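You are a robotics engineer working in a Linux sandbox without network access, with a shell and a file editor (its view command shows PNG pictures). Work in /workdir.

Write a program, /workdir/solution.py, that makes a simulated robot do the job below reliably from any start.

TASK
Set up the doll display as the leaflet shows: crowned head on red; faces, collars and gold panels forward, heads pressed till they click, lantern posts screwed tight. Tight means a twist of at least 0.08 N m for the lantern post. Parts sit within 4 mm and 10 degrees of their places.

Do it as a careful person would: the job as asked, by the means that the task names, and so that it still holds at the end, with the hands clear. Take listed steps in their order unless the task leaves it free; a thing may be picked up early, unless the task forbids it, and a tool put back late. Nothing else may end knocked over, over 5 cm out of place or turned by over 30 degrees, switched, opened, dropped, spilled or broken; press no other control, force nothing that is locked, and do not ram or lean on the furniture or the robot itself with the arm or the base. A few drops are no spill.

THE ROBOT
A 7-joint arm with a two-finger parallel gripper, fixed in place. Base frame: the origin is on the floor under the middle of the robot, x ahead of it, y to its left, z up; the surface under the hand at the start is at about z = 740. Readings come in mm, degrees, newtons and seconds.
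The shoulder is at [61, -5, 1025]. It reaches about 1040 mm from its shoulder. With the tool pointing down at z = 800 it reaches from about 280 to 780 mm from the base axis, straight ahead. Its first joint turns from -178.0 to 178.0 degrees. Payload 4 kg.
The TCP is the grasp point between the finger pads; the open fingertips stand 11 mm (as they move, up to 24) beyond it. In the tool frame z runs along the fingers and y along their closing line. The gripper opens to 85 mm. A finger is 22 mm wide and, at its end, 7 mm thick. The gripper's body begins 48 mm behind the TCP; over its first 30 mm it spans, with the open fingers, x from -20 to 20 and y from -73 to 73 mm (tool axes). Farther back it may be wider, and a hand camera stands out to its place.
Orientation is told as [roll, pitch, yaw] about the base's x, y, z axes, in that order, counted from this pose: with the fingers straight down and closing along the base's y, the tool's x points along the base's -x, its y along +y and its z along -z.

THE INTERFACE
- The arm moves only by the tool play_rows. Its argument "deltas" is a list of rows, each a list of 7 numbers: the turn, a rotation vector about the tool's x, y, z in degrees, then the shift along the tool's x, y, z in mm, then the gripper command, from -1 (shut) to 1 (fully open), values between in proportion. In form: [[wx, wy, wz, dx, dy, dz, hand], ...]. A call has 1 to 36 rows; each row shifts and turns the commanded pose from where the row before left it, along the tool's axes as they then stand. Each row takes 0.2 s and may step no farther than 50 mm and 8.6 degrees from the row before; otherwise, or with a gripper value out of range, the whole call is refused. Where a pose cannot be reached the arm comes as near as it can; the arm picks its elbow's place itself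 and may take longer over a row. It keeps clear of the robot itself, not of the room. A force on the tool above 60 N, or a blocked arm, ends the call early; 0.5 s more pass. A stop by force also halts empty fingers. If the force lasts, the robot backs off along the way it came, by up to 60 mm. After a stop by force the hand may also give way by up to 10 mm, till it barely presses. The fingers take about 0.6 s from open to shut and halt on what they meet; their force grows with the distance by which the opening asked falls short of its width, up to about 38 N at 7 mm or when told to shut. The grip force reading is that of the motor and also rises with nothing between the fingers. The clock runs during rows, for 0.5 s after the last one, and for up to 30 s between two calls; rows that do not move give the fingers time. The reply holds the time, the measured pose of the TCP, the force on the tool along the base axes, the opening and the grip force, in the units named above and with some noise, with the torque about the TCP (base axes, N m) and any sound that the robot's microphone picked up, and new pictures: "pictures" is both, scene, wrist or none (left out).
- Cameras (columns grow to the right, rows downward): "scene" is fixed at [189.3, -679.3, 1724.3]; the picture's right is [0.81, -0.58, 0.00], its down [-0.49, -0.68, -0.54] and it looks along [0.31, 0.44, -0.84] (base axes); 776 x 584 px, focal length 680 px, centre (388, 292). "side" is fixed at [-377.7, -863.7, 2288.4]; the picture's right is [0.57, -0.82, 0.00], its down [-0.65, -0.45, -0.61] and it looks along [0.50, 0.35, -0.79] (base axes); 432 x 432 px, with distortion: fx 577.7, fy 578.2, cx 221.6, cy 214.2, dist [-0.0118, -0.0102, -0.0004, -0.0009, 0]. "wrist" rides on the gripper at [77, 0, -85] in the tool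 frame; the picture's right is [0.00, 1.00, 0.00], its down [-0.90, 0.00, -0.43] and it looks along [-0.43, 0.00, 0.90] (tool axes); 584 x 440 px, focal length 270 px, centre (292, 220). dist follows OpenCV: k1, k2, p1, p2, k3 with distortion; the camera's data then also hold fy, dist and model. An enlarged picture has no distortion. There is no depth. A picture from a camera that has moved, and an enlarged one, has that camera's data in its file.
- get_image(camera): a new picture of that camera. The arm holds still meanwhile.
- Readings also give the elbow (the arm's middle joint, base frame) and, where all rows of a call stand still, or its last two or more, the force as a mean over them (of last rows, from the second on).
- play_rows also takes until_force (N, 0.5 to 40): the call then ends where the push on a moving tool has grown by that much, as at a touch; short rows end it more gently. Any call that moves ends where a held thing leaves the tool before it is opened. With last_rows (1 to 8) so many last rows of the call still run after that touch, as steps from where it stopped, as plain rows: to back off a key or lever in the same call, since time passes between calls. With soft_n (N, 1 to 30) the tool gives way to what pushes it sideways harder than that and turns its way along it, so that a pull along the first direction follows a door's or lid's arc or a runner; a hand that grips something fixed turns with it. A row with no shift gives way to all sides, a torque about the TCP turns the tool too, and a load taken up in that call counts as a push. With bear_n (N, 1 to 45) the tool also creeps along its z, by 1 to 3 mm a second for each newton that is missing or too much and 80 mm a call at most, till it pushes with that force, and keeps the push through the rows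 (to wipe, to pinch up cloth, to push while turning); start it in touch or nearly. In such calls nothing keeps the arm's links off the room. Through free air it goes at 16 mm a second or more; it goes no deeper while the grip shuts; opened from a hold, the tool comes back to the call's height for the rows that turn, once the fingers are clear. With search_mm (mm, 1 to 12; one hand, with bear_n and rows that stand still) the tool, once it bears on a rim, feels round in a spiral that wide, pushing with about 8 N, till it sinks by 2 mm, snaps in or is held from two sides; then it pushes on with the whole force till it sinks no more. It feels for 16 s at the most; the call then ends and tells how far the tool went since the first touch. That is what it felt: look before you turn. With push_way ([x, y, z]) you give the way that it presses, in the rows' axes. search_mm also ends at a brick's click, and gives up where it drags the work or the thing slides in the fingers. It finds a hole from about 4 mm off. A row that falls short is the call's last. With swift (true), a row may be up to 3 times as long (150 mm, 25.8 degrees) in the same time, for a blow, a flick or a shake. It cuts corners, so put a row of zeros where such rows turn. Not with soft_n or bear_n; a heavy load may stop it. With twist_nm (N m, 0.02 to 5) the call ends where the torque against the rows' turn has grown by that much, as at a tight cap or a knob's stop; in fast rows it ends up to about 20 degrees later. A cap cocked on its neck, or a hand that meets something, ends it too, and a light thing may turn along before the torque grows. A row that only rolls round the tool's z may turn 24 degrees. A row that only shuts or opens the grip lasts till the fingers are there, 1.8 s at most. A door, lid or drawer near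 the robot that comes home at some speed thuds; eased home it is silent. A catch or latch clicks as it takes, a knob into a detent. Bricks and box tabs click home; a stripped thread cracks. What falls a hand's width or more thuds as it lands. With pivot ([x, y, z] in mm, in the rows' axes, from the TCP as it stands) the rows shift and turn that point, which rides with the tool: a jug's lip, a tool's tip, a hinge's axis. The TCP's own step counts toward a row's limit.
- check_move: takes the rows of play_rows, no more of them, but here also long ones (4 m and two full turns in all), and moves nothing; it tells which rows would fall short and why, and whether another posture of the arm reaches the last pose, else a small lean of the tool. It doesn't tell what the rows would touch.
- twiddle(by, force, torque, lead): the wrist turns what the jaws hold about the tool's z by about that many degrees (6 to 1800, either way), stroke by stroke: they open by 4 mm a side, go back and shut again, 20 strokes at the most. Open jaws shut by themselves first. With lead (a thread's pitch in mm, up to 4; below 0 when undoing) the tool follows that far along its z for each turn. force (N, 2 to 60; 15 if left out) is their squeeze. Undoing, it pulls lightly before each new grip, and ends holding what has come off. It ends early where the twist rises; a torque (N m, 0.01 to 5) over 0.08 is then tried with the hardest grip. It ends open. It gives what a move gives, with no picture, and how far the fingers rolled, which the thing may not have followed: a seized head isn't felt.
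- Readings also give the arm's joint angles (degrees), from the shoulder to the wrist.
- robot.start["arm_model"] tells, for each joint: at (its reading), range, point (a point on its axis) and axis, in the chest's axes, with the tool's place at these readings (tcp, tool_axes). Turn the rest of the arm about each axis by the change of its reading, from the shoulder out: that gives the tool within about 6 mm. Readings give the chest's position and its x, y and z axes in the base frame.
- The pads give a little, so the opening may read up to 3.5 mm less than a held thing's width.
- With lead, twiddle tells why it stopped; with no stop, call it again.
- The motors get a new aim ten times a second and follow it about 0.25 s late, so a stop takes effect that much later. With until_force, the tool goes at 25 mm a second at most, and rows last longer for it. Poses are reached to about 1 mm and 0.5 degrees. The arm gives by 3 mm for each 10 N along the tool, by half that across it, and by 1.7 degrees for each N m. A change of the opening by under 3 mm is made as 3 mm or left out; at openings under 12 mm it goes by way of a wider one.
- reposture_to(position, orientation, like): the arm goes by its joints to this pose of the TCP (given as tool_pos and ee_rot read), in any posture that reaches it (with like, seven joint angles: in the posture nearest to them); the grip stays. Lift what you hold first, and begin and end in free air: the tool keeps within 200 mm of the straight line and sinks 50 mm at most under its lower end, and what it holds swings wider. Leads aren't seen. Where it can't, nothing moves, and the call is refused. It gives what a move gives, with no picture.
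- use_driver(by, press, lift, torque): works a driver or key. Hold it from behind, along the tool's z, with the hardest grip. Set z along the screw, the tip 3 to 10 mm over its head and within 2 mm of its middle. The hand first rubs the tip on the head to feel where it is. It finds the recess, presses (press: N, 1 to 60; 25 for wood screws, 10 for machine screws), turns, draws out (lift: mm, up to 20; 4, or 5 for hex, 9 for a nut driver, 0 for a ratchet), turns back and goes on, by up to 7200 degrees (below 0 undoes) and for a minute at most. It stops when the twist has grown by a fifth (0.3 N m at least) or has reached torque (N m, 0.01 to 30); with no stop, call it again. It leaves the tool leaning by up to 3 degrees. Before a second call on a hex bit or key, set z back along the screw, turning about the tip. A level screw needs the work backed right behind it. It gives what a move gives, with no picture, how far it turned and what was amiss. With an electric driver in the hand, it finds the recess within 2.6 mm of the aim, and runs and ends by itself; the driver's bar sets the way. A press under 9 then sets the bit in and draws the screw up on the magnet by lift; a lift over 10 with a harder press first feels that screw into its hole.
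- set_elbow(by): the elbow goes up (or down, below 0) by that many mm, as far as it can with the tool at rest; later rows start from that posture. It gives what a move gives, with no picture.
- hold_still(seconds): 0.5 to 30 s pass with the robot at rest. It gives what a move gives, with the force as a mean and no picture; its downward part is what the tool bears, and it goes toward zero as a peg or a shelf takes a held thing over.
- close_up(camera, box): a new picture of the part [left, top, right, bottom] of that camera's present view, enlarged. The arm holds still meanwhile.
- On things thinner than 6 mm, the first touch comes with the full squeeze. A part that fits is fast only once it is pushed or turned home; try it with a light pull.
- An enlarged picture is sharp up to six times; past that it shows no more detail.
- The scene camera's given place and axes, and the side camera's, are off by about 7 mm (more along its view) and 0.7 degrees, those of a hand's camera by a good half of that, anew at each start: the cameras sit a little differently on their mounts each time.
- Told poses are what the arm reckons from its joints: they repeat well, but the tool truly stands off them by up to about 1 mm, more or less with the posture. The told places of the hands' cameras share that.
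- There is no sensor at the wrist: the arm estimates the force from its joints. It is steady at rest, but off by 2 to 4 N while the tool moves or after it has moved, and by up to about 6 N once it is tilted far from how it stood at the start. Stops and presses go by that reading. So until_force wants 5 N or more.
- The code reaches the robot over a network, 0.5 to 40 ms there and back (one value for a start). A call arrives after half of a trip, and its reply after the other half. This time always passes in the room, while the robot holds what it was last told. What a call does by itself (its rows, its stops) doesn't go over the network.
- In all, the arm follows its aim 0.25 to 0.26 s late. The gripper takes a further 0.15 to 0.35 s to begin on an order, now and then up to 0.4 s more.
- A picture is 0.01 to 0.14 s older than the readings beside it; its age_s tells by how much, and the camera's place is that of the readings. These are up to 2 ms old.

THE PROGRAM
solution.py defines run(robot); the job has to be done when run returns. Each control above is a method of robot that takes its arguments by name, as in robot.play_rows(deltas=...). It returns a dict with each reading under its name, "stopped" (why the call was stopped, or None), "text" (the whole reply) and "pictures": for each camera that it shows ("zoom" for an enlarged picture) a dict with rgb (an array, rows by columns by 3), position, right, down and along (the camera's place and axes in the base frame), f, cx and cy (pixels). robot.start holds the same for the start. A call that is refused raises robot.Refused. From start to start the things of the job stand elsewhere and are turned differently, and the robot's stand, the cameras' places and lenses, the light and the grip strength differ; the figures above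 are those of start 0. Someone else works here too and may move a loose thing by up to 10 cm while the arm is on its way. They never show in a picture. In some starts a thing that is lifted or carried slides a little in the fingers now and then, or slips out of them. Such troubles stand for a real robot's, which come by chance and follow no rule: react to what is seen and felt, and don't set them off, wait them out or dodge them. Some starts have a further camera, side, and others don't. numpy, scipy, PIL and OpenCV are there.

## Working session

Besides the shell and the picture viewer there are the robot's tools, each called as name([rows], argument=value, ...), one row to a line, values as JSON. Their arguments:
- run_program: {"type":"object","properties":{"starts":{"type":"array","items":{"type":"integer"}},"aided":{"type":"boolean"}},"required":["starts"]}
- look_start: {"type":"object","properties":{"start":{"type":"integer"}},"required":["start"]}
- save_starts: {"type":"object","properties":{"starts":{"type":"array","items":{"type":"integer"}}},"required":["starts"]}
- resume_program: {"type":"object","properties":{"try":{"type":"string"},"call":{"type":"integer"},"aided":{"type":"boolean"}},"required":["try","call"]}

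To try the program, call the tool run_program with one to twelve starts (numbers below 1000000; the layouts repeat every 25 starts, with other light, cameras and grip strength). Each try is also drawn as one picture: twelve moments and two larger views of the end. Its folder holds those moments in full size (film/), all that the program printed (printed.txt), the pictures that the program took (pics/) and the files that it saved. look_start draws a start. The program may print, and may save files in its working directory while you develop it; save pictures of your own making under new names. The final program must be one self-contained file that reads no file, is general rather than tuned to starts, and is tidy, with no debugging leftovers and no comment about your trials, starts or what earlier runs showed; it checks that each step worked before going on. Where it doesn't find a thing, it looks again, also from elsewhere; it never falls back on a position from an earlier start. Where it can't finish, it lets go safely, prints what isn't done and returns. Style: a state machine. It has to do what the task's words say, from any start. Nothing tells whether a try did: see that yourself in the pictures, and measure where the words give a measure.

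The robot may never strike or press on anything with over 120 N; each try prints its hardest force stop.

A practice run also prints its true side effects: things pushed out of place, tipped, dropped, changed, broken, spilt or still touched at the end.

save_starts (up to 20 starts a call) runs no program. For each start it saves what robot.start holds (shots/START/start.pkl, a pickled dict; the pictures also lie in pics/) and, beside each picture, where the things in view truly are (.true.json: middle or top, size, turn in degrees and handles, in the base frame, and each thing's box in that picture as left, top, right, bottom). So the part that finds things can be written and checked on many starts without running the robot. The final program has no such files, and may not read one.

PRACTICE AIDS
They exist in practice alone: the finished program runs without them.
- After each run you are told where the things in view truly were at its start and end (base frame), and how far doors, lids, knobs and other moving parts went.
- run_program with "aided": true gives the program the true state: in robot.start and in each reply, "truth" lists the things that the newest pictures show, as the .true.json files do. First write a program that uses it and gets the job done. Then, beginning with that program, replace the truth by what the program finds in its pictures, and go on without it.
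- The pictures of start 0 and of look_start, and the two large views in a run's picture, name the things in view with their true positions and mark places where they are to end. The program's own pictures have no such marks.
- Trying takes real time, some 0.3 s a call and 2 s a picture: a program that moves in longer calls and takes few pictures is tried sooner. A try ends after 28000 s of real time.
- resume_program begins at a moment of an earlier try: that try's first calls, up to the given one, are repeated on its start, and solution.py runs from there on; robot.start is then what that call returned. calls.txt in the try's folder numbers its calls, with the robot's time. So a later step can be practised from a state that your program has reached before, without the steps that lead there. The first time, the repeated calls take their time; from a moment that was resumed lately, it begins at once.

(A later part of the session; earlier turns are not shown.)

run_program(starts=[550,551,552,553,555,556], aided=true)

```text
start 550: the program ran to its end; ended at 220 s after 106 calls; force stops 0; side effects: none; picture: runs/042_start550/film.png
truly, at the start (base frame, mm): doll plinth middle [561.0, -25.0, 768.0], turned -93.0 degrees; screen panel middle [524.0, 215.0, 806.0], turned -91.0 degrees; screen panel middle [574.0, 215.0, 806.0], turned -91.0 degrees; screen panel middle [624.0, 214.0, 806.0], turned -91.0 degrees; rush mat middle [399.0, -148.0, 747.0], turned -124.0 degrees; blue doll body middle [461.0, 369.0, 761.0], turned -107.0 degrees; tree tub middle [471.0, -246.0, 753.0], turned -126.0 degrees; green toy tree middle [642.0, -446.0, 775.0], turned 40.0 degrees; lantern globe middle [743.0, -135.0, 757.0], turned 59.0 degrees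; rush mat middle [373.0, 174.0, 747.0], turned -149.0 degrees; red doll body middle [612.0, 368.0, 761.0], turned -112.0 degrees; tree tub middle [379.0, -289.0, 753.0], turned -85.0 degrees; pink toy tree middle [413.0, -52.0, 775.0], turned 61.0 degrees; lantern globe middle [341.0, -32.0, 757.0], turned -2.0 degrees; capped doll head middle [447.0, -441.0, 754.0], turned 18.0 degrees; lantern post middle [643.0, -355.0, 752.0], turned 171.0 degrees
truly, at the end (base frame, mm): doll plinth middle [561.0, -25.0, 768.0], turned -93.0 degrees; screen panel middle [524.0, 215.0, 806.0], turned -90.0 degrees; screen panel middle [633.0, -29.0, 826.0], turned -93.0 degrees; screen panel middle [622.0, 60.0, 826.0], turned -73.0 degrees; rush mat middle [399.0, -148.0, 747.0], turned -124.0 degrees; blue doll body middle [461.0, 369.0, 761.0], turned -107.0 degrees; tree tub middle [471.0, -246.0, 753.0], turned -126.0 degrees; green toy tree middle [642.0, -446.0, 775.0], turned 40.0 degrees; lantern globe middle [743.0, -135.0, 757.0], turned 59.0 degrees; rush mat middle [373.0, 174.0, 747.0], turned -149.0 degrees; red doll body middle [612.0, 368.0, 761.0], turned -112.0 degrees; tree tub middle [379.0, -289.0, 753.0], turned -85.0 degrees; pink toy tree middle [413.0, -52.0, 775.0], turned 61.0 degrees; lantern globe middle [341.0, -32.0, 757.0], turned -2.0 degrees; capped doll head middle [447.0, -441.0, 754.0], turned 18.0 degrees; lantern post middle [643.0, -355.0, 752.0], turned 171.0 degrees
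screen panel: a pose was out of reach
screen panel: a pose was out of reach
screen panel: there is no room to lean it
The display is set up.

start 551: the program ran to its end; ended at 726 s after 449 calls; force stops 0; side effects: none; picture: runs/042_start551/film.png
truly, at the start (base frame, mm): doll plinth middle [582.0, 120.0, 768.0], turned -89.0 degrees; screen panel middle [660.0, 386.0, 806.0], turned -106.0 degrees; screen panel middle [708.0, 373.0, 806.0], turned -106.0 degrees; screen panel middle [756.0, 359.0, 806.0], turned -106.0 degrees; rush mat middle [518.0, 449.0, 747.0], turned -138.0 degrees; blue doll body middle [469.0, 357.0, 761.0], turned -150.0 degrees; tree tub middle [442.0, 119.0, 753.0], turned 95.0 degrees; green toy tree middle [464.0, -340.0, 775.0], turned 54.0 degrees; lantern globe middle [362.0, -47.0, 757.0], turned 1.0 degrees; rush mat middle [383.0, 254.0, 747.0], turned 30.0 degrees; red doll body middle [350.0, 355.0, 761.0], turned -130.0 degrees; tree tub middle [434.0, -178.0, 753.0], turned -170.0 degrees; pink toy tree middle [640.0, -247.0, 775.0], turned 126.0 degrees; lantern globe middle [439.0, -113.0, 757.0], turned 149.0 degrees; capped doll head middle [726.0, 119.0, 754.0], turned 80.0 degrees; lantern post middle [555.0, -293.0, 752.0], turned -80.0 degrees
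truly, at the end (base frame, mm): doll plinth middle [582.0, 120.0, 768.0], turned -89.0 degrees; screen panel middle [660.0, 386.0, 806.0], turned -106.0 degrees; screen panel middle [346.0, -580.0, 743.0], turned 150.0 degrees; screen panel middle [637.0, 208.0, 826.0], turned -69.0 degrees; rush mat middle [518.0, 449.0, 747.0], turned -138.0 degrees; blue doll body middle [469.0, 357.0, 761.0], turned -150.0 degrees; tree tub middle [442.0, 119.0, 753.0], turned 95.0 degrees; green toy tree middle [464.0, -340.0, 775.0], turned 54.0 degrees; lantern globe middle [362.0, -47.0, 757.0], turned 1.0 degrees; rush mat middle [383.0, 254.0, 747.0], turned 30.0 degrees; red doll body middle [350.0, 355.0, 761.0], turned -130.0 degrees; tree tub middle [434.0, -178.0, 753.0], turned -170.0 degrees; pink toy tree middle [640.0, -247.0, 775.0], turned 126.0 degrees; lantern globe middle [439.0, -113.0, 757.0], turned 149.0 degrees; capped doll head middle [726.0, 119.0, 754.0], turned 80.0 degrees; lantern post middle [555.0, -293.0, 752.0], turned -80.0 degrees
the screen panel has been moved
the screen panel has been moved
screen panel: it does not sit in its place
Not done: screen panel

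start 552: the program ran to its end; ended at 215 s after 122 calls; force stops 0; side effects: none; picture: runs/042_start552/film.png
truly, at the start (base frame, mm): doll plinth middle [595.0, 244.0, 768.0], turned 179.0 degrees; screen panel middle [563.0, 456.0, 806.0], turned -109.0 degrees; screen panel middle [610.0, 440.0, 806.0], turned -109.0 degrees; screen panel middle [658.0, 424.0, 806.0], turned -109.0 degrees; rush mat middle [367.0, 215.0, 747.0], turned -6.0 degrees; blue doll body middle [373.0, 325.0, 761.0], turned 78.0 degrees; tree tub middle [378.0, 16.0, 753.0], turned -103.0 degrees; green toy tree middle [528.0, 94.0, 775.0], turned 115.0 degrees; lantern globe middle [408.0, -68.0, 757.0], turned 133.0 degrees; rush mat middle [461.0, 563.0, 747.0], turned -40.0 degrees; red doll body middle [437.0, 425.0, 761.0], turned -9.0 degrees; tree tub middle [415.0, -298.0, 753.0], turned 137.0 degrees; pink toy tree middle [453.0, 9.0, 775.0], turned -34.0 degrees; lantern globe middle [434.0, -181.0, 757.0], turned 45.0 degrees; capped doll head middle [512.0, 26.0, 754.0], turned 51.0 degrees; lantern post middle [609.0, -202.0, 752.0], turned -91.0 degrees
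truly, at the end (base frame, mm): doll plinth middle [595.0, 244.0, 768.0], turned 179.0 degrees; screen panel middle [563.0, 456.0, 806.0], turned -109.0 degrees; screen panel middle [592.0, 171.0, 826.0], turned 179.0 degrees; screen panel middle [682.0, 186.0, 826.0], turned -162.0 degrees; rush mat middle [367.0, 215.0, 747.0], turned -6.0 degrees; blue doll body middle [373.0, 325.0, 761.0], turned 78.0 degrees; tree tub middle [378.0, 16.0, 753.0], turned -103.0 degrees; green toy tree middle [528.0, 94.0, 775.0], turned 115.0 degrees; lantern globe middle [408.0, -68.0, 757.0], turned 133.0 degrees; rush mat middle [461.0, 563.0, 747.0], turned -40.0 degrees; red doll body middle [437.0, 425.0, 761.0], turned -9.0 degrees; tree tub middle [415.0, -298.0, 753.0], turned 137.0 degrees; pink toy tree middle [453.0, 9.0, 775.0], turned -34.0 degrees; lantern globe middle [434.0, -181.0, 757.0], turned 45.0 degrees; capped doll head middle [512.0, 26.0, 754.0], turned 51.0 degrees; lantern post middle [609.0, -202.0, 752.0], turned -91.0 degrees
screen panel: there is no free way
screen panel: a pose was out of reach
screen panel: there is no room to lean it
the screen panel has been moved
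The display is set up.

start 553: the program ran to its end; ended at 288 s after 172 calls; force stops 0; side effects: none; picture: runs/042_start553/film.png
truly, at the start (base frame, mm): doll plinth middle [412.0, 379.0, 768.0], turned -44.0 degrees; screen panel middle [199.0, 545.0, 806.0], turned -23.0 degrees; screen panel middle [218.0, 591.0, 806.0], turned -23.0 degrees; screen panel middle [237.0, 637.0, 806.0], turned -23.0 degrees; rush mat middle [538.0, 615.0, 747.0], turned 108.0 degrees; blue doll body middle [254.0, 310.0, 761.0], turned 166.0 degrees; tree tub middle [604.0, -41.0, 753.0], turned 4.0 degrees; green toy tree middle [709.0, 116.0, 775.0], turned 100.0 degrees; lantern globe middle [494.0, 37.0, 757.0], turned -153.0 degrees; rush mat middle [57.0, 557.0, 747.0], turned 45.0 degrees; red doll body middle [185.0, 404.0, 761.0], turned 122.0 degrees; tree tub middle [336.0, 141.0, 753.0], turned 73.0 degrees; pink toy tree middle [646.0, 338.0, 775.0], turned -167.0 degrees; lantern globe middle [285.0, 218.0, 757.0], turned -78.0 degrees; capped doll head middle [509.0, 183.0, 754.0], turned 111.0 degrees; lantern post middle [401.0, 195.0, 752.0], turned 163.0 degrees
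truly, at the end (base frame, mm): doll plinth middle [412.0, 379.0, 768.0], turned -44.0 degrees; screen panel middle [199.0, 545.0, 806.0], turned -23.0 degrees; screen panel middle [462.0, 430.0, 826.0], turned -44.0 degrees; screen panel middle [388.0, 480.0, 826.0], turned -24.0 degrees; rush mat middle [538.0, 615.0, 747.0], turned 108.0 degrees; blue doll body middle [254.0, 310.0, 761.0], turned 166.0 degrees; tree tub middle [604.0, -41.0, 753.0], turned 4.0 degrees; green toy tree middle [709.0, 116.0, 775.0], turned 100.0 degrees; lantern globe middle [494.0, 37.0, 757.0], turned -153.0 degrees; rush mat middle [57.0, 557.0, 747.0], turned 45.0 degrees; red doll body middle [185.0, 404.0, 761.0], turned 122.0 degrees; tree tub middle [336.0, 141.0, 753.0], turned 73.0 degrees; pink toy tree middle [646.0, 338.0, 775.0], turned -167.0 degrees; lantern globe middle [285.0, 218.0, 757.0], turned -78.0 degrees; capped doll head middle [509.0, 183.0, 754.0], turned 111.0 degrees; lantern post middle [401.0, 195.0, 752.0], turned 163.0 degrees
The display is set up.

start 555: the program ran to its end; ended at 305 s after 174 calls; force stops 0; side effects: none; picture: runs/042_start555/film.png
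truly, at the start (base frame, mm): doll plinth middle [560.0, 82.0, 768.0], turned -89.0 degrees; screen panel middle [511.0, 323.0, 806.0], turned -84.0 degrees; screen panel middle [561.0, 328.0, 806.0], turned -84.0 degrees; screen panel middle [610.0, 333.0, 806.0], turned -84.0 degrees; rush mat middle [611.0, 479.0, 747.0], turned -44.0 degrees; blue doll body middle [336.0, 340.0, 761.0], turned 2.0 degrees; tree tub middle [349.0, 63.0, 753.0], turned -90.0 degrees; green toy tree middle [698.0, -153.0, 775.0], turned 31.0 degrees; lantern globe middle [394.0, 4.0, 757.0], turned -15.0 degrees; rush mat middle [474.0, 496.0, 747.0], turned -128.0 degrees; red doll body middle [387.0, 220.0, 761.0], turned 103.0 degrees; tree tub middle [494.0, -223.0, 753.0], turned -160.0 degrees; pink toy tree middle [706.0, -47.0, 775.0], turned 56.0 degrees; lantern globe middle [558.0, -293.0, 757.0], turned -133.0 degrees; capped doll head middle [387.0, -399.0, 754.0], turned -128.0 degrees; lantern post middle [384.0, -158.0, 751.0], turned 143.0 degrees
truly, at the end (base frame, mm): doll plinth middle [560.0, 82.0, 768.0], turned -89.0 degrees; screen panel middle [511.0, 323.0, 806.0], turned -84.0 degrees; screen panel middle [632.0, 83.0, 826.0], turned -89.0 degrees; screen panel middle [614.0, 171.0, 826.0], turned -69.0 degrees; rush mat middle [611.0, 479.0, 747.0], turned -44.0 degrees; blue doll body middle [336.0, 340.0, 761.0], turned 2.0 degrees; tree tub middle [349.0, 63.0, 753.0], turned -90.0 degrees; green toy tree middle [698.0, -153.0, 775.0], turned 31.0 degrees; lantern globe middle [394.0, 4.0, 757.0], turned -15.0 degrees; rush mat middle [474.0, 496.0, 747.0], turned -128.0 degrees; red doll body middle [387.0, 220.0, 761.0], turned 103.0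 degrees; tree tub middle [494.0, -223.0, 753.0], turned -160.0 degrees; pink toy tree middle [706.0, -47.0, 775.0], turned 56.0 degrees; lantern globe middle [558.0, -293.0, 757.0], turned -133.0 degrees; capped doll head middle [387.0, -399.0, 754.0], turned -128.0 degrees; lantern post middle [384.0, -158.0, 751.0], turned 143.0 degrees
The display is set up.

start 556: the program ran to its end; ended at 221 s after 134 calls; force stops 0; side effects: none; picture: runs/042_start556/film.png
truly, at the start (base frame, mm): doll plinth middle [695.0, 178.0, 768.0], turned -168.0 degrees; screen panel middle [537.0, 401.0, 806.0], turned -87.0 degrees; screen panel middle [587.0, 403.0, 806.0], turned -87.0 degrees; screen panel middle [637.0, 405.0, 806.0], turned -87.0 degrees; rush mat middle [811.0, 412.0, 747.0], turned 119.0 degrees; blue doll body middle [696.0, 512.0, 761.0], turned 177.0 degrees; tree tub middle [570.0, -257.0, 753.0], turned 17.0 degrees; green toy tree middle [678.0, -251.0, 775.0], turned 96.0 degrees; lantern globe middle [438.0, -86.0, 757.0], turned -128.0 degrees; rush mat middle [429.0, 468.0, 747.0], turned 28.0 degrees; red doll body middle [648.0, 0.0, 761.0], turned -155.0 degrees; tree tub middle [518.0, -102.0, 753.0], turned -129.0 degrees; pink toy tree middle [385.0, 70.0, 775.0], turned -177.0 degrees; lantern globe middle [470.0, -322.0, 757.0], turned -151.0 degrees; capped doll head middle [482.0, 18.0, 754.0], turned 67.0 degrees; lantern post middle [504.0, -216.0, 752.0], turned -83.0 degrees
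truly, at the end (base frame, mm): doll plinth middle [695.0, 178.0, 768.0], turned -168.0 degrees; screen panel middle [537.0, 401.0, 806.0], turned -87.0 degrees; screen panel middle [709.0, 108.0, 826.0], turned -168.0 degrees; screen panel middle [793.0, 142.0, 826.0], turned -148.0 degrees; rush mat middle [811.0, 412.0, 747.0], turned 119.0 degrees; blue doll body middle [696.0, 512.0, 761.0], turned 177.0 degrees; tree tub middle [570.0, -257.0, 753.0], turned 17.0 degrees; green toy tree middle [678.0, -251.0, 775.0], turned 96.0 degrees; lantern globe middle [438.0, -86.0, 757.0], turned -128.0 degrees; rush mat middle [429.0, 468.0, 747.0], turned 28.0 degrees; red doll body middle [648.0, 0.0, 761.0], turned -155.0 degrees; tree tub middle [518.0, -102.0, 753.0], turned -129.0 degrees; pink toy tree middle [385.0, 70.0, 775.0], turned -177.0 degrees; lantern globe middle [470.0, -322.0, 757.0], turned -151.0 degrees; capped doll head middle [482.0, 18.0, 754.0], turned 67.0 degrees; lantern post middle [504.0, -216.0, 752.0], turned -83.0 degrees
screen panel: there is no free way
screen panel: a pose was out of reach
screen panel: there is no free way
screen panel: there is no room to lean it
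the screen panel has been moved
The display is set up.
```

```bash
cd /workdir; cut -c1-200 runs/042_start551/log.txt | head -230
```

```text
   0     0 == survey tub
   0     0 == unwind tub
   4     7     repos   F [-0.3, -1.6, -2.6] Tz 0.17 gap 85.1 q3 -2.4 [-14   8  -2  92   1  25  -1]  
  34    67   lost [] askew [] cpu 20.0 mount [-0.   1.2  4.5  0.6 -0.2  0.2]
  34    67 == choose 
  34    67 == plan screen panel
  34    67   plan plinth w 5.8 gaps (18.8, 27.8) cost 3.0 tilt 30 30 cpu 0.0
  34    67 == approach screen panel
  36    71   best_fit rack q=0.59 view [36] moved [-0.2  0.4  0.   0.   0.   0.1]
  37    71   pinpoint screen panel q=0.9 view [37] moved [ 0.4 -0.  -0.   0.   0.   0.1]
  37    71 == grip screen panel
  39    72     play_ 9.0  F [-2.2, -1.9, 0.9] Tz -0.04 gap 18.8 q3 -13.4   
  40    74     play_   F [-2.0, -1.8, 1.4] Tz -0.08 gap 6.1 q3 -13.1   
  41    76   INJECT lay flat
  43    81     play_ 7.0 [-478.1   10.8  -22.2   11.6   -4.   -35.9] F [-2.8, -1.8, -0.7] Tz -0.03 gap 6.1 q3 2.8   
  44    82     play_   F [-2.5, -1.4, -0.7] Tz -0.02 gap 85.1 q3 2.7   
  45    85 == search screen panel
  51    91   fit_slotted screen panel q=0.0 view [47, 49, 51] moved [ 0.  0.  0. -0. -0.  0.]
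  51    91   fit_slotted screen panel q=0.0 view [47, 49, 51] moved [ 0.  0.  0. -0. -0.  0.]
  51    91   fit_slotted screen panel q=0.53 view [47, 49, 51] moved [-2.2 -0.9 -0.  -0.5  1.3  0.2]
  51    91   fit_slotted screen panel q=0.51 view [47, 49, 51] moved [-2.1 -0.8 -0.  -0.5  1.3  0.2]
  51    91   fit_slotted screen panel q=0.0 view [47, 49, 51] moved [ 0.  0.  0.  0. -0.  0.]
  51    91   fit_slotted screen panel q=0.0 view [47, 49, 51] moved [0. 0. 0. 0. 0. 0.]
  51    91   fit_slotted screen panel q=0.0 view [47, 49, 51] moved [0. 0. 0. 0. 0. 0.]
  51    91   fit_slotted screen panel q=0.0 view [47, 49, 51] moved [ 0.  0.  0.  0. -0.  0.]
  51    91   found screen panel [412.8 675.8 742.3] lean 90 hd -14  [47, 49, 51]
  60   101   found screen panel [412.8 675.9 742.6] lean 90 hd -14  [54, 57, 60]
  60   101   pinpoint screen panel q=0.85 view [54, 57, 60] moved [-0.   0.  -0.4  0.   0.2 -0. ]
  60   101   lost [] askew [] cpu 6.1 mount [-0.   1.2  4.5  0.6 -0.2  0.2]
  60   101 == choose 
  60   101 == plan screen panel
  60   101 == drag screen panel
  62   106     play_ 7.0  F [-1.9, -1.9, 1.7] Tz 0.01 gap 30.8 q3 17.0   stopped in row 10: the force on the tool changed b
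  64   113 == search screen panel
  66   116     play_   F [-1.5, -1.9, 0.9] Tz -0.08 gap 85.1 q3 -16.1   
  71   122   fit_slotted screen panel q=0.0 view [67, 69, 71] moved [ 0.  0.  0. -0. -0.  0.]
  71   122   fit_slotted screen panel q=0.0 view [67, 69, 71] moved [ 0.  0.  0. -0. -0.  0.]
  71   122   fit_slotted screen panel q=0.0 view [67, 69, 71] moved [ 0.  0.  0.  0. -0.  0.]
  71   122   fit_slotted screen panel q=0.09 view [67, 69, 71] moved [-0.7 -0.4 -0.3 -0.1 -0.1 -0. ]
  71   122   fit_slotted screen panel q=0.0 view [67, 69, 71] moved [ 0.  0.  0.  0. -0.  0.]
  71   122   fit_slotted screen panel q=0.05 view [67, 69, 71] moved [-0.3  0.9 -8.7  7.4 -0.4  0. ]
  71   122   fit_slotted screen panel q=0.0 view [67, 69, 71] moved [0. 0. 0. 0. 0. 0.]
  71   122   fit_slotted screen panel q=0.0 view [67, 69, 71] moved [ 0.  0.  0.  0. -0.  0.]
  71   122   found screen panel [428.1 536.7 742.8] lean 90 hd -16  [67, 69, 71]
  80   134   found screen panel [428.1 536.8 742.6] lean 90 hd -16  [74, 77, 80]
  80   134   pinpoint screen panel q=0.86 view [74, 77, 80] moved [-0.  -0.  -0.3  0.   0.1 -0. ]
  80   134   lost [] askew [] cpu 6.0 mount [-0.   1.2  4.5  0.6 -0.2  0.2]
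  80   134 == choose 
  80   134 == plan screen panel
  80   134   plan table w 81.7 gaps (85.0, 85.0) cost 15.5 tilt 45 45 cpu 0.1
  80   134 == approach screen panel
  82   139     set_e   F [-0.7, -1.4, 0.1] Tz 0.27 gap 85.1 q3 7.4 [  81   62    7   66   44   64 -117]  
  83   140   best_fit screen panel q=0.92 view [83] moved [ 0.2  0.3  0.2 -0.1 -0.3  0.1]
  84   140   pinpoint screen panel q=0.91 view [84] moved [ 0.   0.1  0.1 -0.  -0.1  0.1]
  84   140 == grip screen panel
  87   142     play_ 9.0  F [0.1, -0.7, 0.8] Tz 0.19 gap 85.1 q3 8.7   
  88   144     play_   F [0.2, -0.8, 0.8] Tz 0.2 gap 82.1 q3 8.7   
  89   147 == carry screen panel
  93   157   fit_held screen panel q=0.92 view [93] moved [ 0.2  0.2  0.2 -0.3  0.1  0.1]
  93   157 == insert screen panel
  94   157     play_ 14.0 [-0.4 -0.8  3.1 -0.1  0.3 -0. ] F [2.5, 2.6, -0.6] Tz -0.12 gap 82.1 q3 5.3   
  96   160     play_ 7.0 [ 0.7  0.4 -0.   0.1 -0.  -0.2] F [2.4, 3.3, 5.4] Tz -0.15 gap 82.1 q3 5.3   
  96   161 == release screen panel
  97   161     play_   F [2.5, 2.5, 0.6] Tz -0.13 gap 85.1 q3 5.3   
  98   164 == plan screen panel
  98   164   plan plinth w 5.8 gaps (27.8, 27.8) cost 0.1 tilt 0 0 cpu 0.0
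  98   164 == approach screen panel
 101   170 == search screen panel
 103   172     play_   F [-0.5, -1.7, -0.3] Tz -0.04 gap 85.1 q3 -4.3   
 108   178   fit_slotted screen panel q=0.0 view [104, 106, 108] moved [ 0.  0.  0. -0. -0.  0.]
 108   178   fit_slotted screen panel q=0.0 view [104, 106, 108] moved [ 0.  0.  0. -0. -0.  0.]
 108   178   fit_slotted screen panel q=0.0 view [104, 106, 108] moved [ 0.  0.  0.  0. -0.  0.]
 108   178   fit_slotted screen panel q=0.0 view [104, 106, 108] moved [ 0.  0.  0.  0. -0.  0.]
 108   178   fit_slotted screen panel q=0.0 view [104, 106, 108] moved [ 0.  0.  0.  0. -0.  0.]
 108   178   fit_slotted screen panel q=0.0 view [104, 106, 108] moved [0. 0. 0. 0. 0. 0.]
 108   178   fit_slotted screen panel q=0.02 view [104, 106, 108] moved [-0.4  0.2 -0.   0.   0.1 -0.2]
 108   178   fit_slotted screen panel q=0.0 view [104, 106, 108] moved [ 0.  0.  0.  0. -0.  0.]
 108   178   found screen panel [ 346.3 -580.   742.9] lean 90 hd 60  [104, 106, 108]
 117   189   found screen panel [ 346.3 -580.   742.4] lean 90 hd 60  [111, 114, 117]
 117   189   pinpoint screen panel q=0.73 view [111, 114, 117] moved [-0.  0. -0.  0. -0.  0.]
 117   189   lost [] askew [] cpu 5.6 mount [-0.   1.2  4.5  0.6 -0.2  0.2]
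 117   189 == choose 
 117   189 == plan screen panel
 117   189   plan table w 81.7 gaps (85.0, 85.0) cost 11.9 tilt 0 0 cpu 0.6
 117   189 == approach screen panel
 119   194   best_fit screen panel q=0.88 view [119] moved [ 0.5 -0.1 -0.2  0.  -0.  -0. ]
 120   194   pinpoint screen panel q=0.88 view [120] moved [-0.1 -0.1  0.1  0.  -0.  -0.1]
 120   194 == grip screen panel
 123   196     play_ 9.0  F [-1.1, -1.3, 1.0] Tz 0.04 gap 85.1 q3 15.6   
 124   198     play_   F [-1.2, -1.5, 1.2] Tz 0.05 gap 82.1 q3 15.5   
 125   200 == carry screen panel
 128   205   fit_held screen panel q=0.66 view [128] moved [-0.1 -0.3  0.7  0.6  0.4  0.1]
 128   205 == insert screen panel
 129   205     play_ 14.0 [ 0.2  2.5 -0.6 -0.3 -0.3 -0.1] F [-0.8, -0.7, 0.9] Tz 0.18 gap 82.1 q3 -8.1   
 131   208     play_ 7.0 [-0.4 -0.7  1.1  0.1  0.3  0.2] F [-1.8, -0.7, 3.5] Tz 0.09 gap 82.1 q3 -8.1   
 131   209 == release screen panel
 132   209     play_   F [-0.5, -0.7, -0.1] Tz 0.03 gap 85.1 q3 -8.1   
 133   211 == plan screen panel
 133   211   plan table w 81.7 gaps (85.0, 85.0) cost 15.5 tilt 30 60 cpu 0.1
 133   211 == approach screen panel
 135   213   best_fit screen panel q=0.65 view [135] moved [ 0.9  0.1 -0.7 -0.  -0.1  0.3]
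 136   213   pinpoint screen panel q=0.68 view [136] moved [-0.1 -0.1  0.   0.  -0.   0. ]
 136   213 == grip screen panel
 139   215     play_ 9.0  F [0.0, -2.1, 0.9] Tz -0.11 gap 85.1 q3 3.2   
 140   217     play_   F [-1.6, -1.4, 0.0] Tz -0.07 gap 82.1 q3 3.3   
 141   220 == carry screen panel
 143   225     set_e   F [1.5, 0.3, -2.3] Tz 0.0 gap 82.1 q3 17.2 [ -19   77   17   37   44   79 -110]  
 145   227   fit_held screen panel q=0.93 view [145] moved [-0.8 -0.6  0.2 -0.2 -0.2  0.4]
 145   227 == insert screen panel
 146   227     play_ 14.0 [ 0.5  0.2  2.8 -0.1 -0.   0. ] F [2.3, -0.9, -0.7] Tz -0.12 gap 82.1 q3 17.5   
 148   229     play_ 7.0 [-0.9 -0.2 -0.7 -0.1  0.  -0.1] F [1.6, -0.6, 1.8] Tz -0.22 gap 82.1 q3 17.6   
 148   230 == release screen panel
 149   230     play_   F [3.2, -0.4, -1.0] Tz -0.34 gap 85.1 q3 17.6   
 150   233 == plan screen panel
 150   233   plan plinth w 5.8 gaps (27.8, 27.8) cost 0.8 tilt 7 7 cpu 0.0
 150   233 == approach screen panel
 153   239     set_e   F [-1.1, -2.1, -0.5] Tz 0.02 gap 27.9 q3 -15.6 [-51  61 -16  30  12  82  13]  
 155   241   pinpoint screen panel q=0.82 view [155] moved [-0.1  0.3  0.  -0.   0.   0.1]
 155   241 == grip screen panel
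 157   242     play_ 9.0  F [-1.4, 0.3, 0.3] Tz 0.05 gap 27.9 q3 -15.3   
 158   243     play_   F [-1.1, 0.0, 0.3] Tz 0.06 gap 6.1 q3 -15.3   
 159   246 == carry screen panel
 161   251   best_fit plinth q=0.81 view [161] moved [ 0.2  0.1  0.  -0.   0.   0. ]
 161   251 == slot_in screen panel
 162   251     play_ 14.0 [-2.3  0.2 35.7 -0.  14.9  0. ] F [-0.9, -0.1, -0.4] Tz 0.03 gap 6.1 q3 -8.0   
 164   254     play_ 7.0 [-6.6  0.1 21.4  0.1 15.5  0. ] F [-1.7, -1.7, -0.2] Tz -0.05 gap 6.1 q3 -8.1   
 166   260     play_ 7.0 [ 0.1  0.7 -0.  -0.   0.4  0. ] F [-2.7, 0.7, 4.1] Tz 0.16 gap 6.1 q3 -0.7   
 166   261 == release screen panel
 167   261     play_   F [-0.8, -0.2, -0.3] Tz 0.14 gap 27.9 q3 -0.6   
 168   264 == verify screen panel
 171   275     play_   F [0.1, 0.6, -0.7] Tz -0.13 gap 85.1 q3 -18.4   
 172   277   best_fit plinth q=0.79 view [172] moved [-0.5 -0.1 -0.   0.   0.  -0.1]
 173   277   fit_slotted screen panel q=0.86 view [173] moved [ 0.8  0.1 -0.5  0.   0.   0. ]
 173   277 == choose 
 173   277 == plan screen panel
 173   277   plan plinth w 5.8 gaps (18.8, 27.8) cost 1.5 tilt 15 15 cpu 0.0
 173   277 == approach screen panel
 175   285     set_e   F [-0.5, -3.3, -3.2] Tz -0.05 gap 19.2 q3 -17.7 [ 22  64 -18  25   5  81  46]  
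 176   286   best_fit rack q=0.68 view [176] moved [ 0.6  1.1  0.  -0.  -0.   0. ]
 177   286   pinpoint screen panel q=0.79 view [177] moved [-0.1 -0.5  0.   0.   0.  -0. ]
 177   286 == grip screen panel
 179   287     play_ 9.0  F [-2.1, 0.1, -1.0] Tz 0.01 gap 19.2 q3 -17.8   
 180   289     play_   F [-2.1, 0.3, -0.8] Tz -0.01 gap 6.1 q3 -17.8   
 181   291   INJECT lay flat
 183   296     play_ 7.0 [-540.2 -168.4  -21.    11.9   -1.9  -16.1] F [-0.8, -0.8, 0.1] Tz 0.11 gap 6.1 q3 -7.4   
 184   298     play_   F [-0.7, -0.8, 0.1] Tz 0.12 gap 85.1 q3 -7.4   
 185   301 == search screen panel
 191   306   fit_slotted screen panel q=0.0 view [187, 189, 191] moved [ 0.  0.  0.  0. -0. -0.]
 191   306   fit_slotted screen panel q=0.0 view [187, 189, 191] moved [ 0.  0.  0. -0. -0.  0.]
 191   306   fit_slotted screen panel q=0.0 view [187, 189, 191] moved [-0.  0.  0.  0. -0. -0.]
 191   306   fit_slotted screen panel q=0.0 view [187, 189, 191] moved [-0.  0.  0. -0. -0.  0.]
 191   306   fit_slotted screen panel q=0.0 view [187, 189, 191] moved [0. 0. 0. 0. 0. 0.]
 191   306   fit_slotted screen panel q=0.0 view [187, 189, 191] moved [0. 0. 0. 0. 0. 0.]
 191   306   fit_slotted screen panel q=0.0 view [187, 189, 191] moved [-0.  0.  0.  0.  0.  0.]
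 191   306   fit_slotted screen panel q=0.0 view [187, 189, 191] moved [-0.  0.  0.  0.  0.  0.]
 191   306   found screen panel [412.9 675.  742.7] lean 90 hd -15  [187, 189, 191]
 193   311     set_e   F [-1.5, -1.8, -1.6] Tz -0.17 gap 85.1 q3 -18.9 [ 38  63 -19  38 -13  78  16]  
 201   316   found screen panel [412.9 675.  742.5] lean 90 hd -15  [195, 198, 201]
 201   316   pinpoint screen panel q=0.85 view [195, 198, 201] moved [-0.  -0.  -0.1 -0.  -0.2 -0. ]
 201   316   lost [] askew [] cpu 5.6 mount [-0.   1.2  4.5  0.6 -0.2  0.2]
 201   316 == choose 
 201   316 == plan screen panel
 201   316 == drag screen panel
 203   324     play_ 7.0  F [-2.4, -1.8, -0.1] Tz -0.04 gap 29.6 q3 10.3   stopped in row 10: the force on the tool changed b
 205   332 == search screen panel
 207   335     play_   F [-1.6, -3.9, -2.5] Tz -0.27 gap 84.7 q3 -23.7   
 212   340   fit_slotted screen panel q=0.0 view [208, 210, 212] moved [ 0.  0.  0.  0. -0. -0.]
 212   340   fit_slotted screen panel q=0.0 view [208, 210, 212] moved [ 0.  0.  0. -0. -0.  0.]
 212   340   fit_slotted screen panel q=0.0 view [208, 210, 212] moved [-0.  0.  0.  0. -0. -0.]
 212   340   fit_slotted screen panel q=0.0 view [208, 210, 212] moved [-0.  0.  0. -0. -0.  0.]
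 212   340   fit_slotted screen panel q=0.0 view [208, 210, 212] moved [0. 0. 0. 0. 0. 0.]
 212   340   fit_slotted screen panel q=0.07 view [208, 210, 212] moved [ -0.1  -1.2   6.1 -11.1   0.7   0. ]
 212   340   fit_slotted screen panel q=0.0 view [208, 210, 212] moved [-0.  0.  0.  0.  0.  0.]
 212   340   fit_slotted screen panel q=0.0 view [208, 210, 212] moved [-0.  0.  0.  0.  0.  0.]
 212   340   found screen panel [414.7 531.8 742.7] lean 90 hd -14  [208, 210, 212]
 214   346     set_e   F [-2.5, -2.3, -0.1] Tz -0.12 gap 84.7 q3 -5.7 [ 30  45  -6  76 -29  63  34]  
 222   351   found screen panel [414.7 532.  742.6] lean 90 hd -14  [216, 219, 222]
 222   351   pinpoint screen panel q=0.85 view [216, 219, 222] moved [ 0.  -0.  -0.  -0.  -0.1 -0. ]
 222   351   lost [] askew [] cpu 5.9 mount [-0.   1.2  4.5  0.6 -0.2  0.2]
 222   351 == choose 
 222   351 == plan screen panel
 222   351   plan table w 81.7 gaps (85.0, 85.0) cost 15.6 tilt 45 45 cpu 0.1
 222   351 == approach screen panel
 224   356     set_e   F [1.5, -0.6, -2.9] Tz 0.09 gap 84.7 q3 11.1 [  84   60   11   71   42   60 -118]  
 225   359   best_fit screen panel q=0.92 view [225] moved [ 0.2 -0.1  0.3 -0.1 -0.3 -0.1]
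 226   359   pinpoint screen panel q=0.92 view [226] moved [-0.   0.   0.2 -0.  -0.1  0. ]
 226   359 == grip screen panel
 229   361     play_ 9.0  F [0.3, -0.9, -1.3] Tz 0.1 gap 84.7 q3 12.5   
 230   362     play_   F [-0.3, -1.9, -0.8] Tz 0.21 gap 82.1 q3 12.4   
 231   365 == carry screen panel
 235   374   fit_held screen panel q=0.93 view [235] moved [-0.1  0.   0.6 -0.4 -0.2 -0.1]
 235   374 == insert screen panel
 236   374     play_ 14.0 [ 0.4 -0.5  2.7 -0.3 -0.1  0.3] F [1.7, 1.2, 0.0] Tz -0.04 gap 82.1 q3 8.1   
 237   376     play_ 7.0 [ 0.3 -0.7 -0.3 -0.5  0.   0.3] F [1.4, 0.1, 3.0] Tz -0.09 gap 82.1 q3 8.3   
 237   377 == release screen panel
 238   377     play_   F [0.3, 0.5, -0.3] Tz 0.06 gap 85.1 q3 8.2   
 239   380 == plan screen panel
 239   380   plan plinth w 5.8 gaps (27.8, 27.8) cost 0.1 tilt 0 0 cpu 0.0
 239   380 == approach screen panel
 242   386 == search screen panel
 244   389     play_   F [-1.2, 0.8, -3.0] Tz -0.13 gap 84.7 q3 -1.9   
 249   395   fit_slotted screen panel q=0.0 view [245, 247, 249] moved [ 0.  0.  0.  0. -0. -0.]
 249   395   fit_slotted screen panel q=0.0 view [245, 247, 249] moved [ 0.  0.  0. -0. -0.  0.]
 249   395   fit_slotted screen panel q=0.0 view [245, 247, 249] moved [-0.  0.  0.  0. -0. -0.]
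 249   395   fit_slotted screen panel q=0.0 view [245, 247, 249] moved [-0.  0.  0. -0. -0.  0.]
 249   395   fit_slotted screen panel q=0.0 view [245, 247, 249] moved [  0.   -0.  124.5 180.    1.6  -0. ]
 249   395   fit_slotted screen panel q=0.04 view [245, 247, 249] moved [-0.9  0.2  0.   0.1  0.5 -0.1]
 249   395   fit_slotted screen panel q=0.02 view [245, 247, 249] moved [-0.4  0.2 -0.   0.1  0.1 -0.2]
 249   395   fit_slotted screen panel q=0.03 view [245, 247, 249] moved [-0.2  0.1 -0.   0.  -0.  -0.2]
 249   395   found screen panel [ 345.8 -580.4  742.8] lean 90 hd 60  [245, 247, 249]
 258   405   found screen panel [ 345.6 -580.4  742.5] lean 90 hd 60  [252, 255, 258]
 258   405   pinpoint screen panel q=0.7 view [252, 255, 258] moved [-0.1  0.  -0.2 -0.1  0.   0. ]
 258   405   lost [] askew [] cpu 5.6 mount [-0.   1.2  4.5  0.6 -0.2  0.2]
 258   405 == choose 
 258   405 == plan screen panel
 258   405   plan table w 81.7 gaps (85.0, 85.0) cost 11.9 tilt 0 0 cpu 0.8
 258   405 == approach screen panel
 260   411   best_fit screen panel q=0.9 view [260] moved [ 0.5  0.4 -0.8 -0.4  0.2  0. ]
 261   411   pinpoint screen panel q=0.88 view [261] moved [-0.   0.2  0.2  0.  -0.  -0. ]
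 261   411 == grip screen panel
 263   412     play_ 9.0  F [-2.2, -1.1, 1.1] Tz 0.03 gap 84.7 q3 18.5   
 264   414     play_   F [-2.2, -0.4, 0.3] Tz -0.03 gap 82.1 q3 18.7   
 265   417 == carry screen panel
 268   421   fit_held screen panel q=0.67 view [268] moved [ 0.6 -0.4  0.   0.4 -0.   0.1]
 268   421 == insert screen panel
 269   421     play_ 14.0 [ 0.8  3.2  0.3  0.  -0.2  0.2] F [-0.2, -0.7, 0.8] Tz 0.01 gap 82.1 q3 -7.3   
 270   423     play_ 7.0 [ 0.3 -1.   0.7 -0.2 -0.2  0.3] F [-1.2, -1.1, 3.1] Tz 0.07 gap 82.1 q3 -7.4   
 270   424 == release screen panel
 271   424     play_   F [-2.2, -1.3, 0.7] Tz 0.06 gap 85.1 q3 -7.4   
 272   426 == plan screen panel
```

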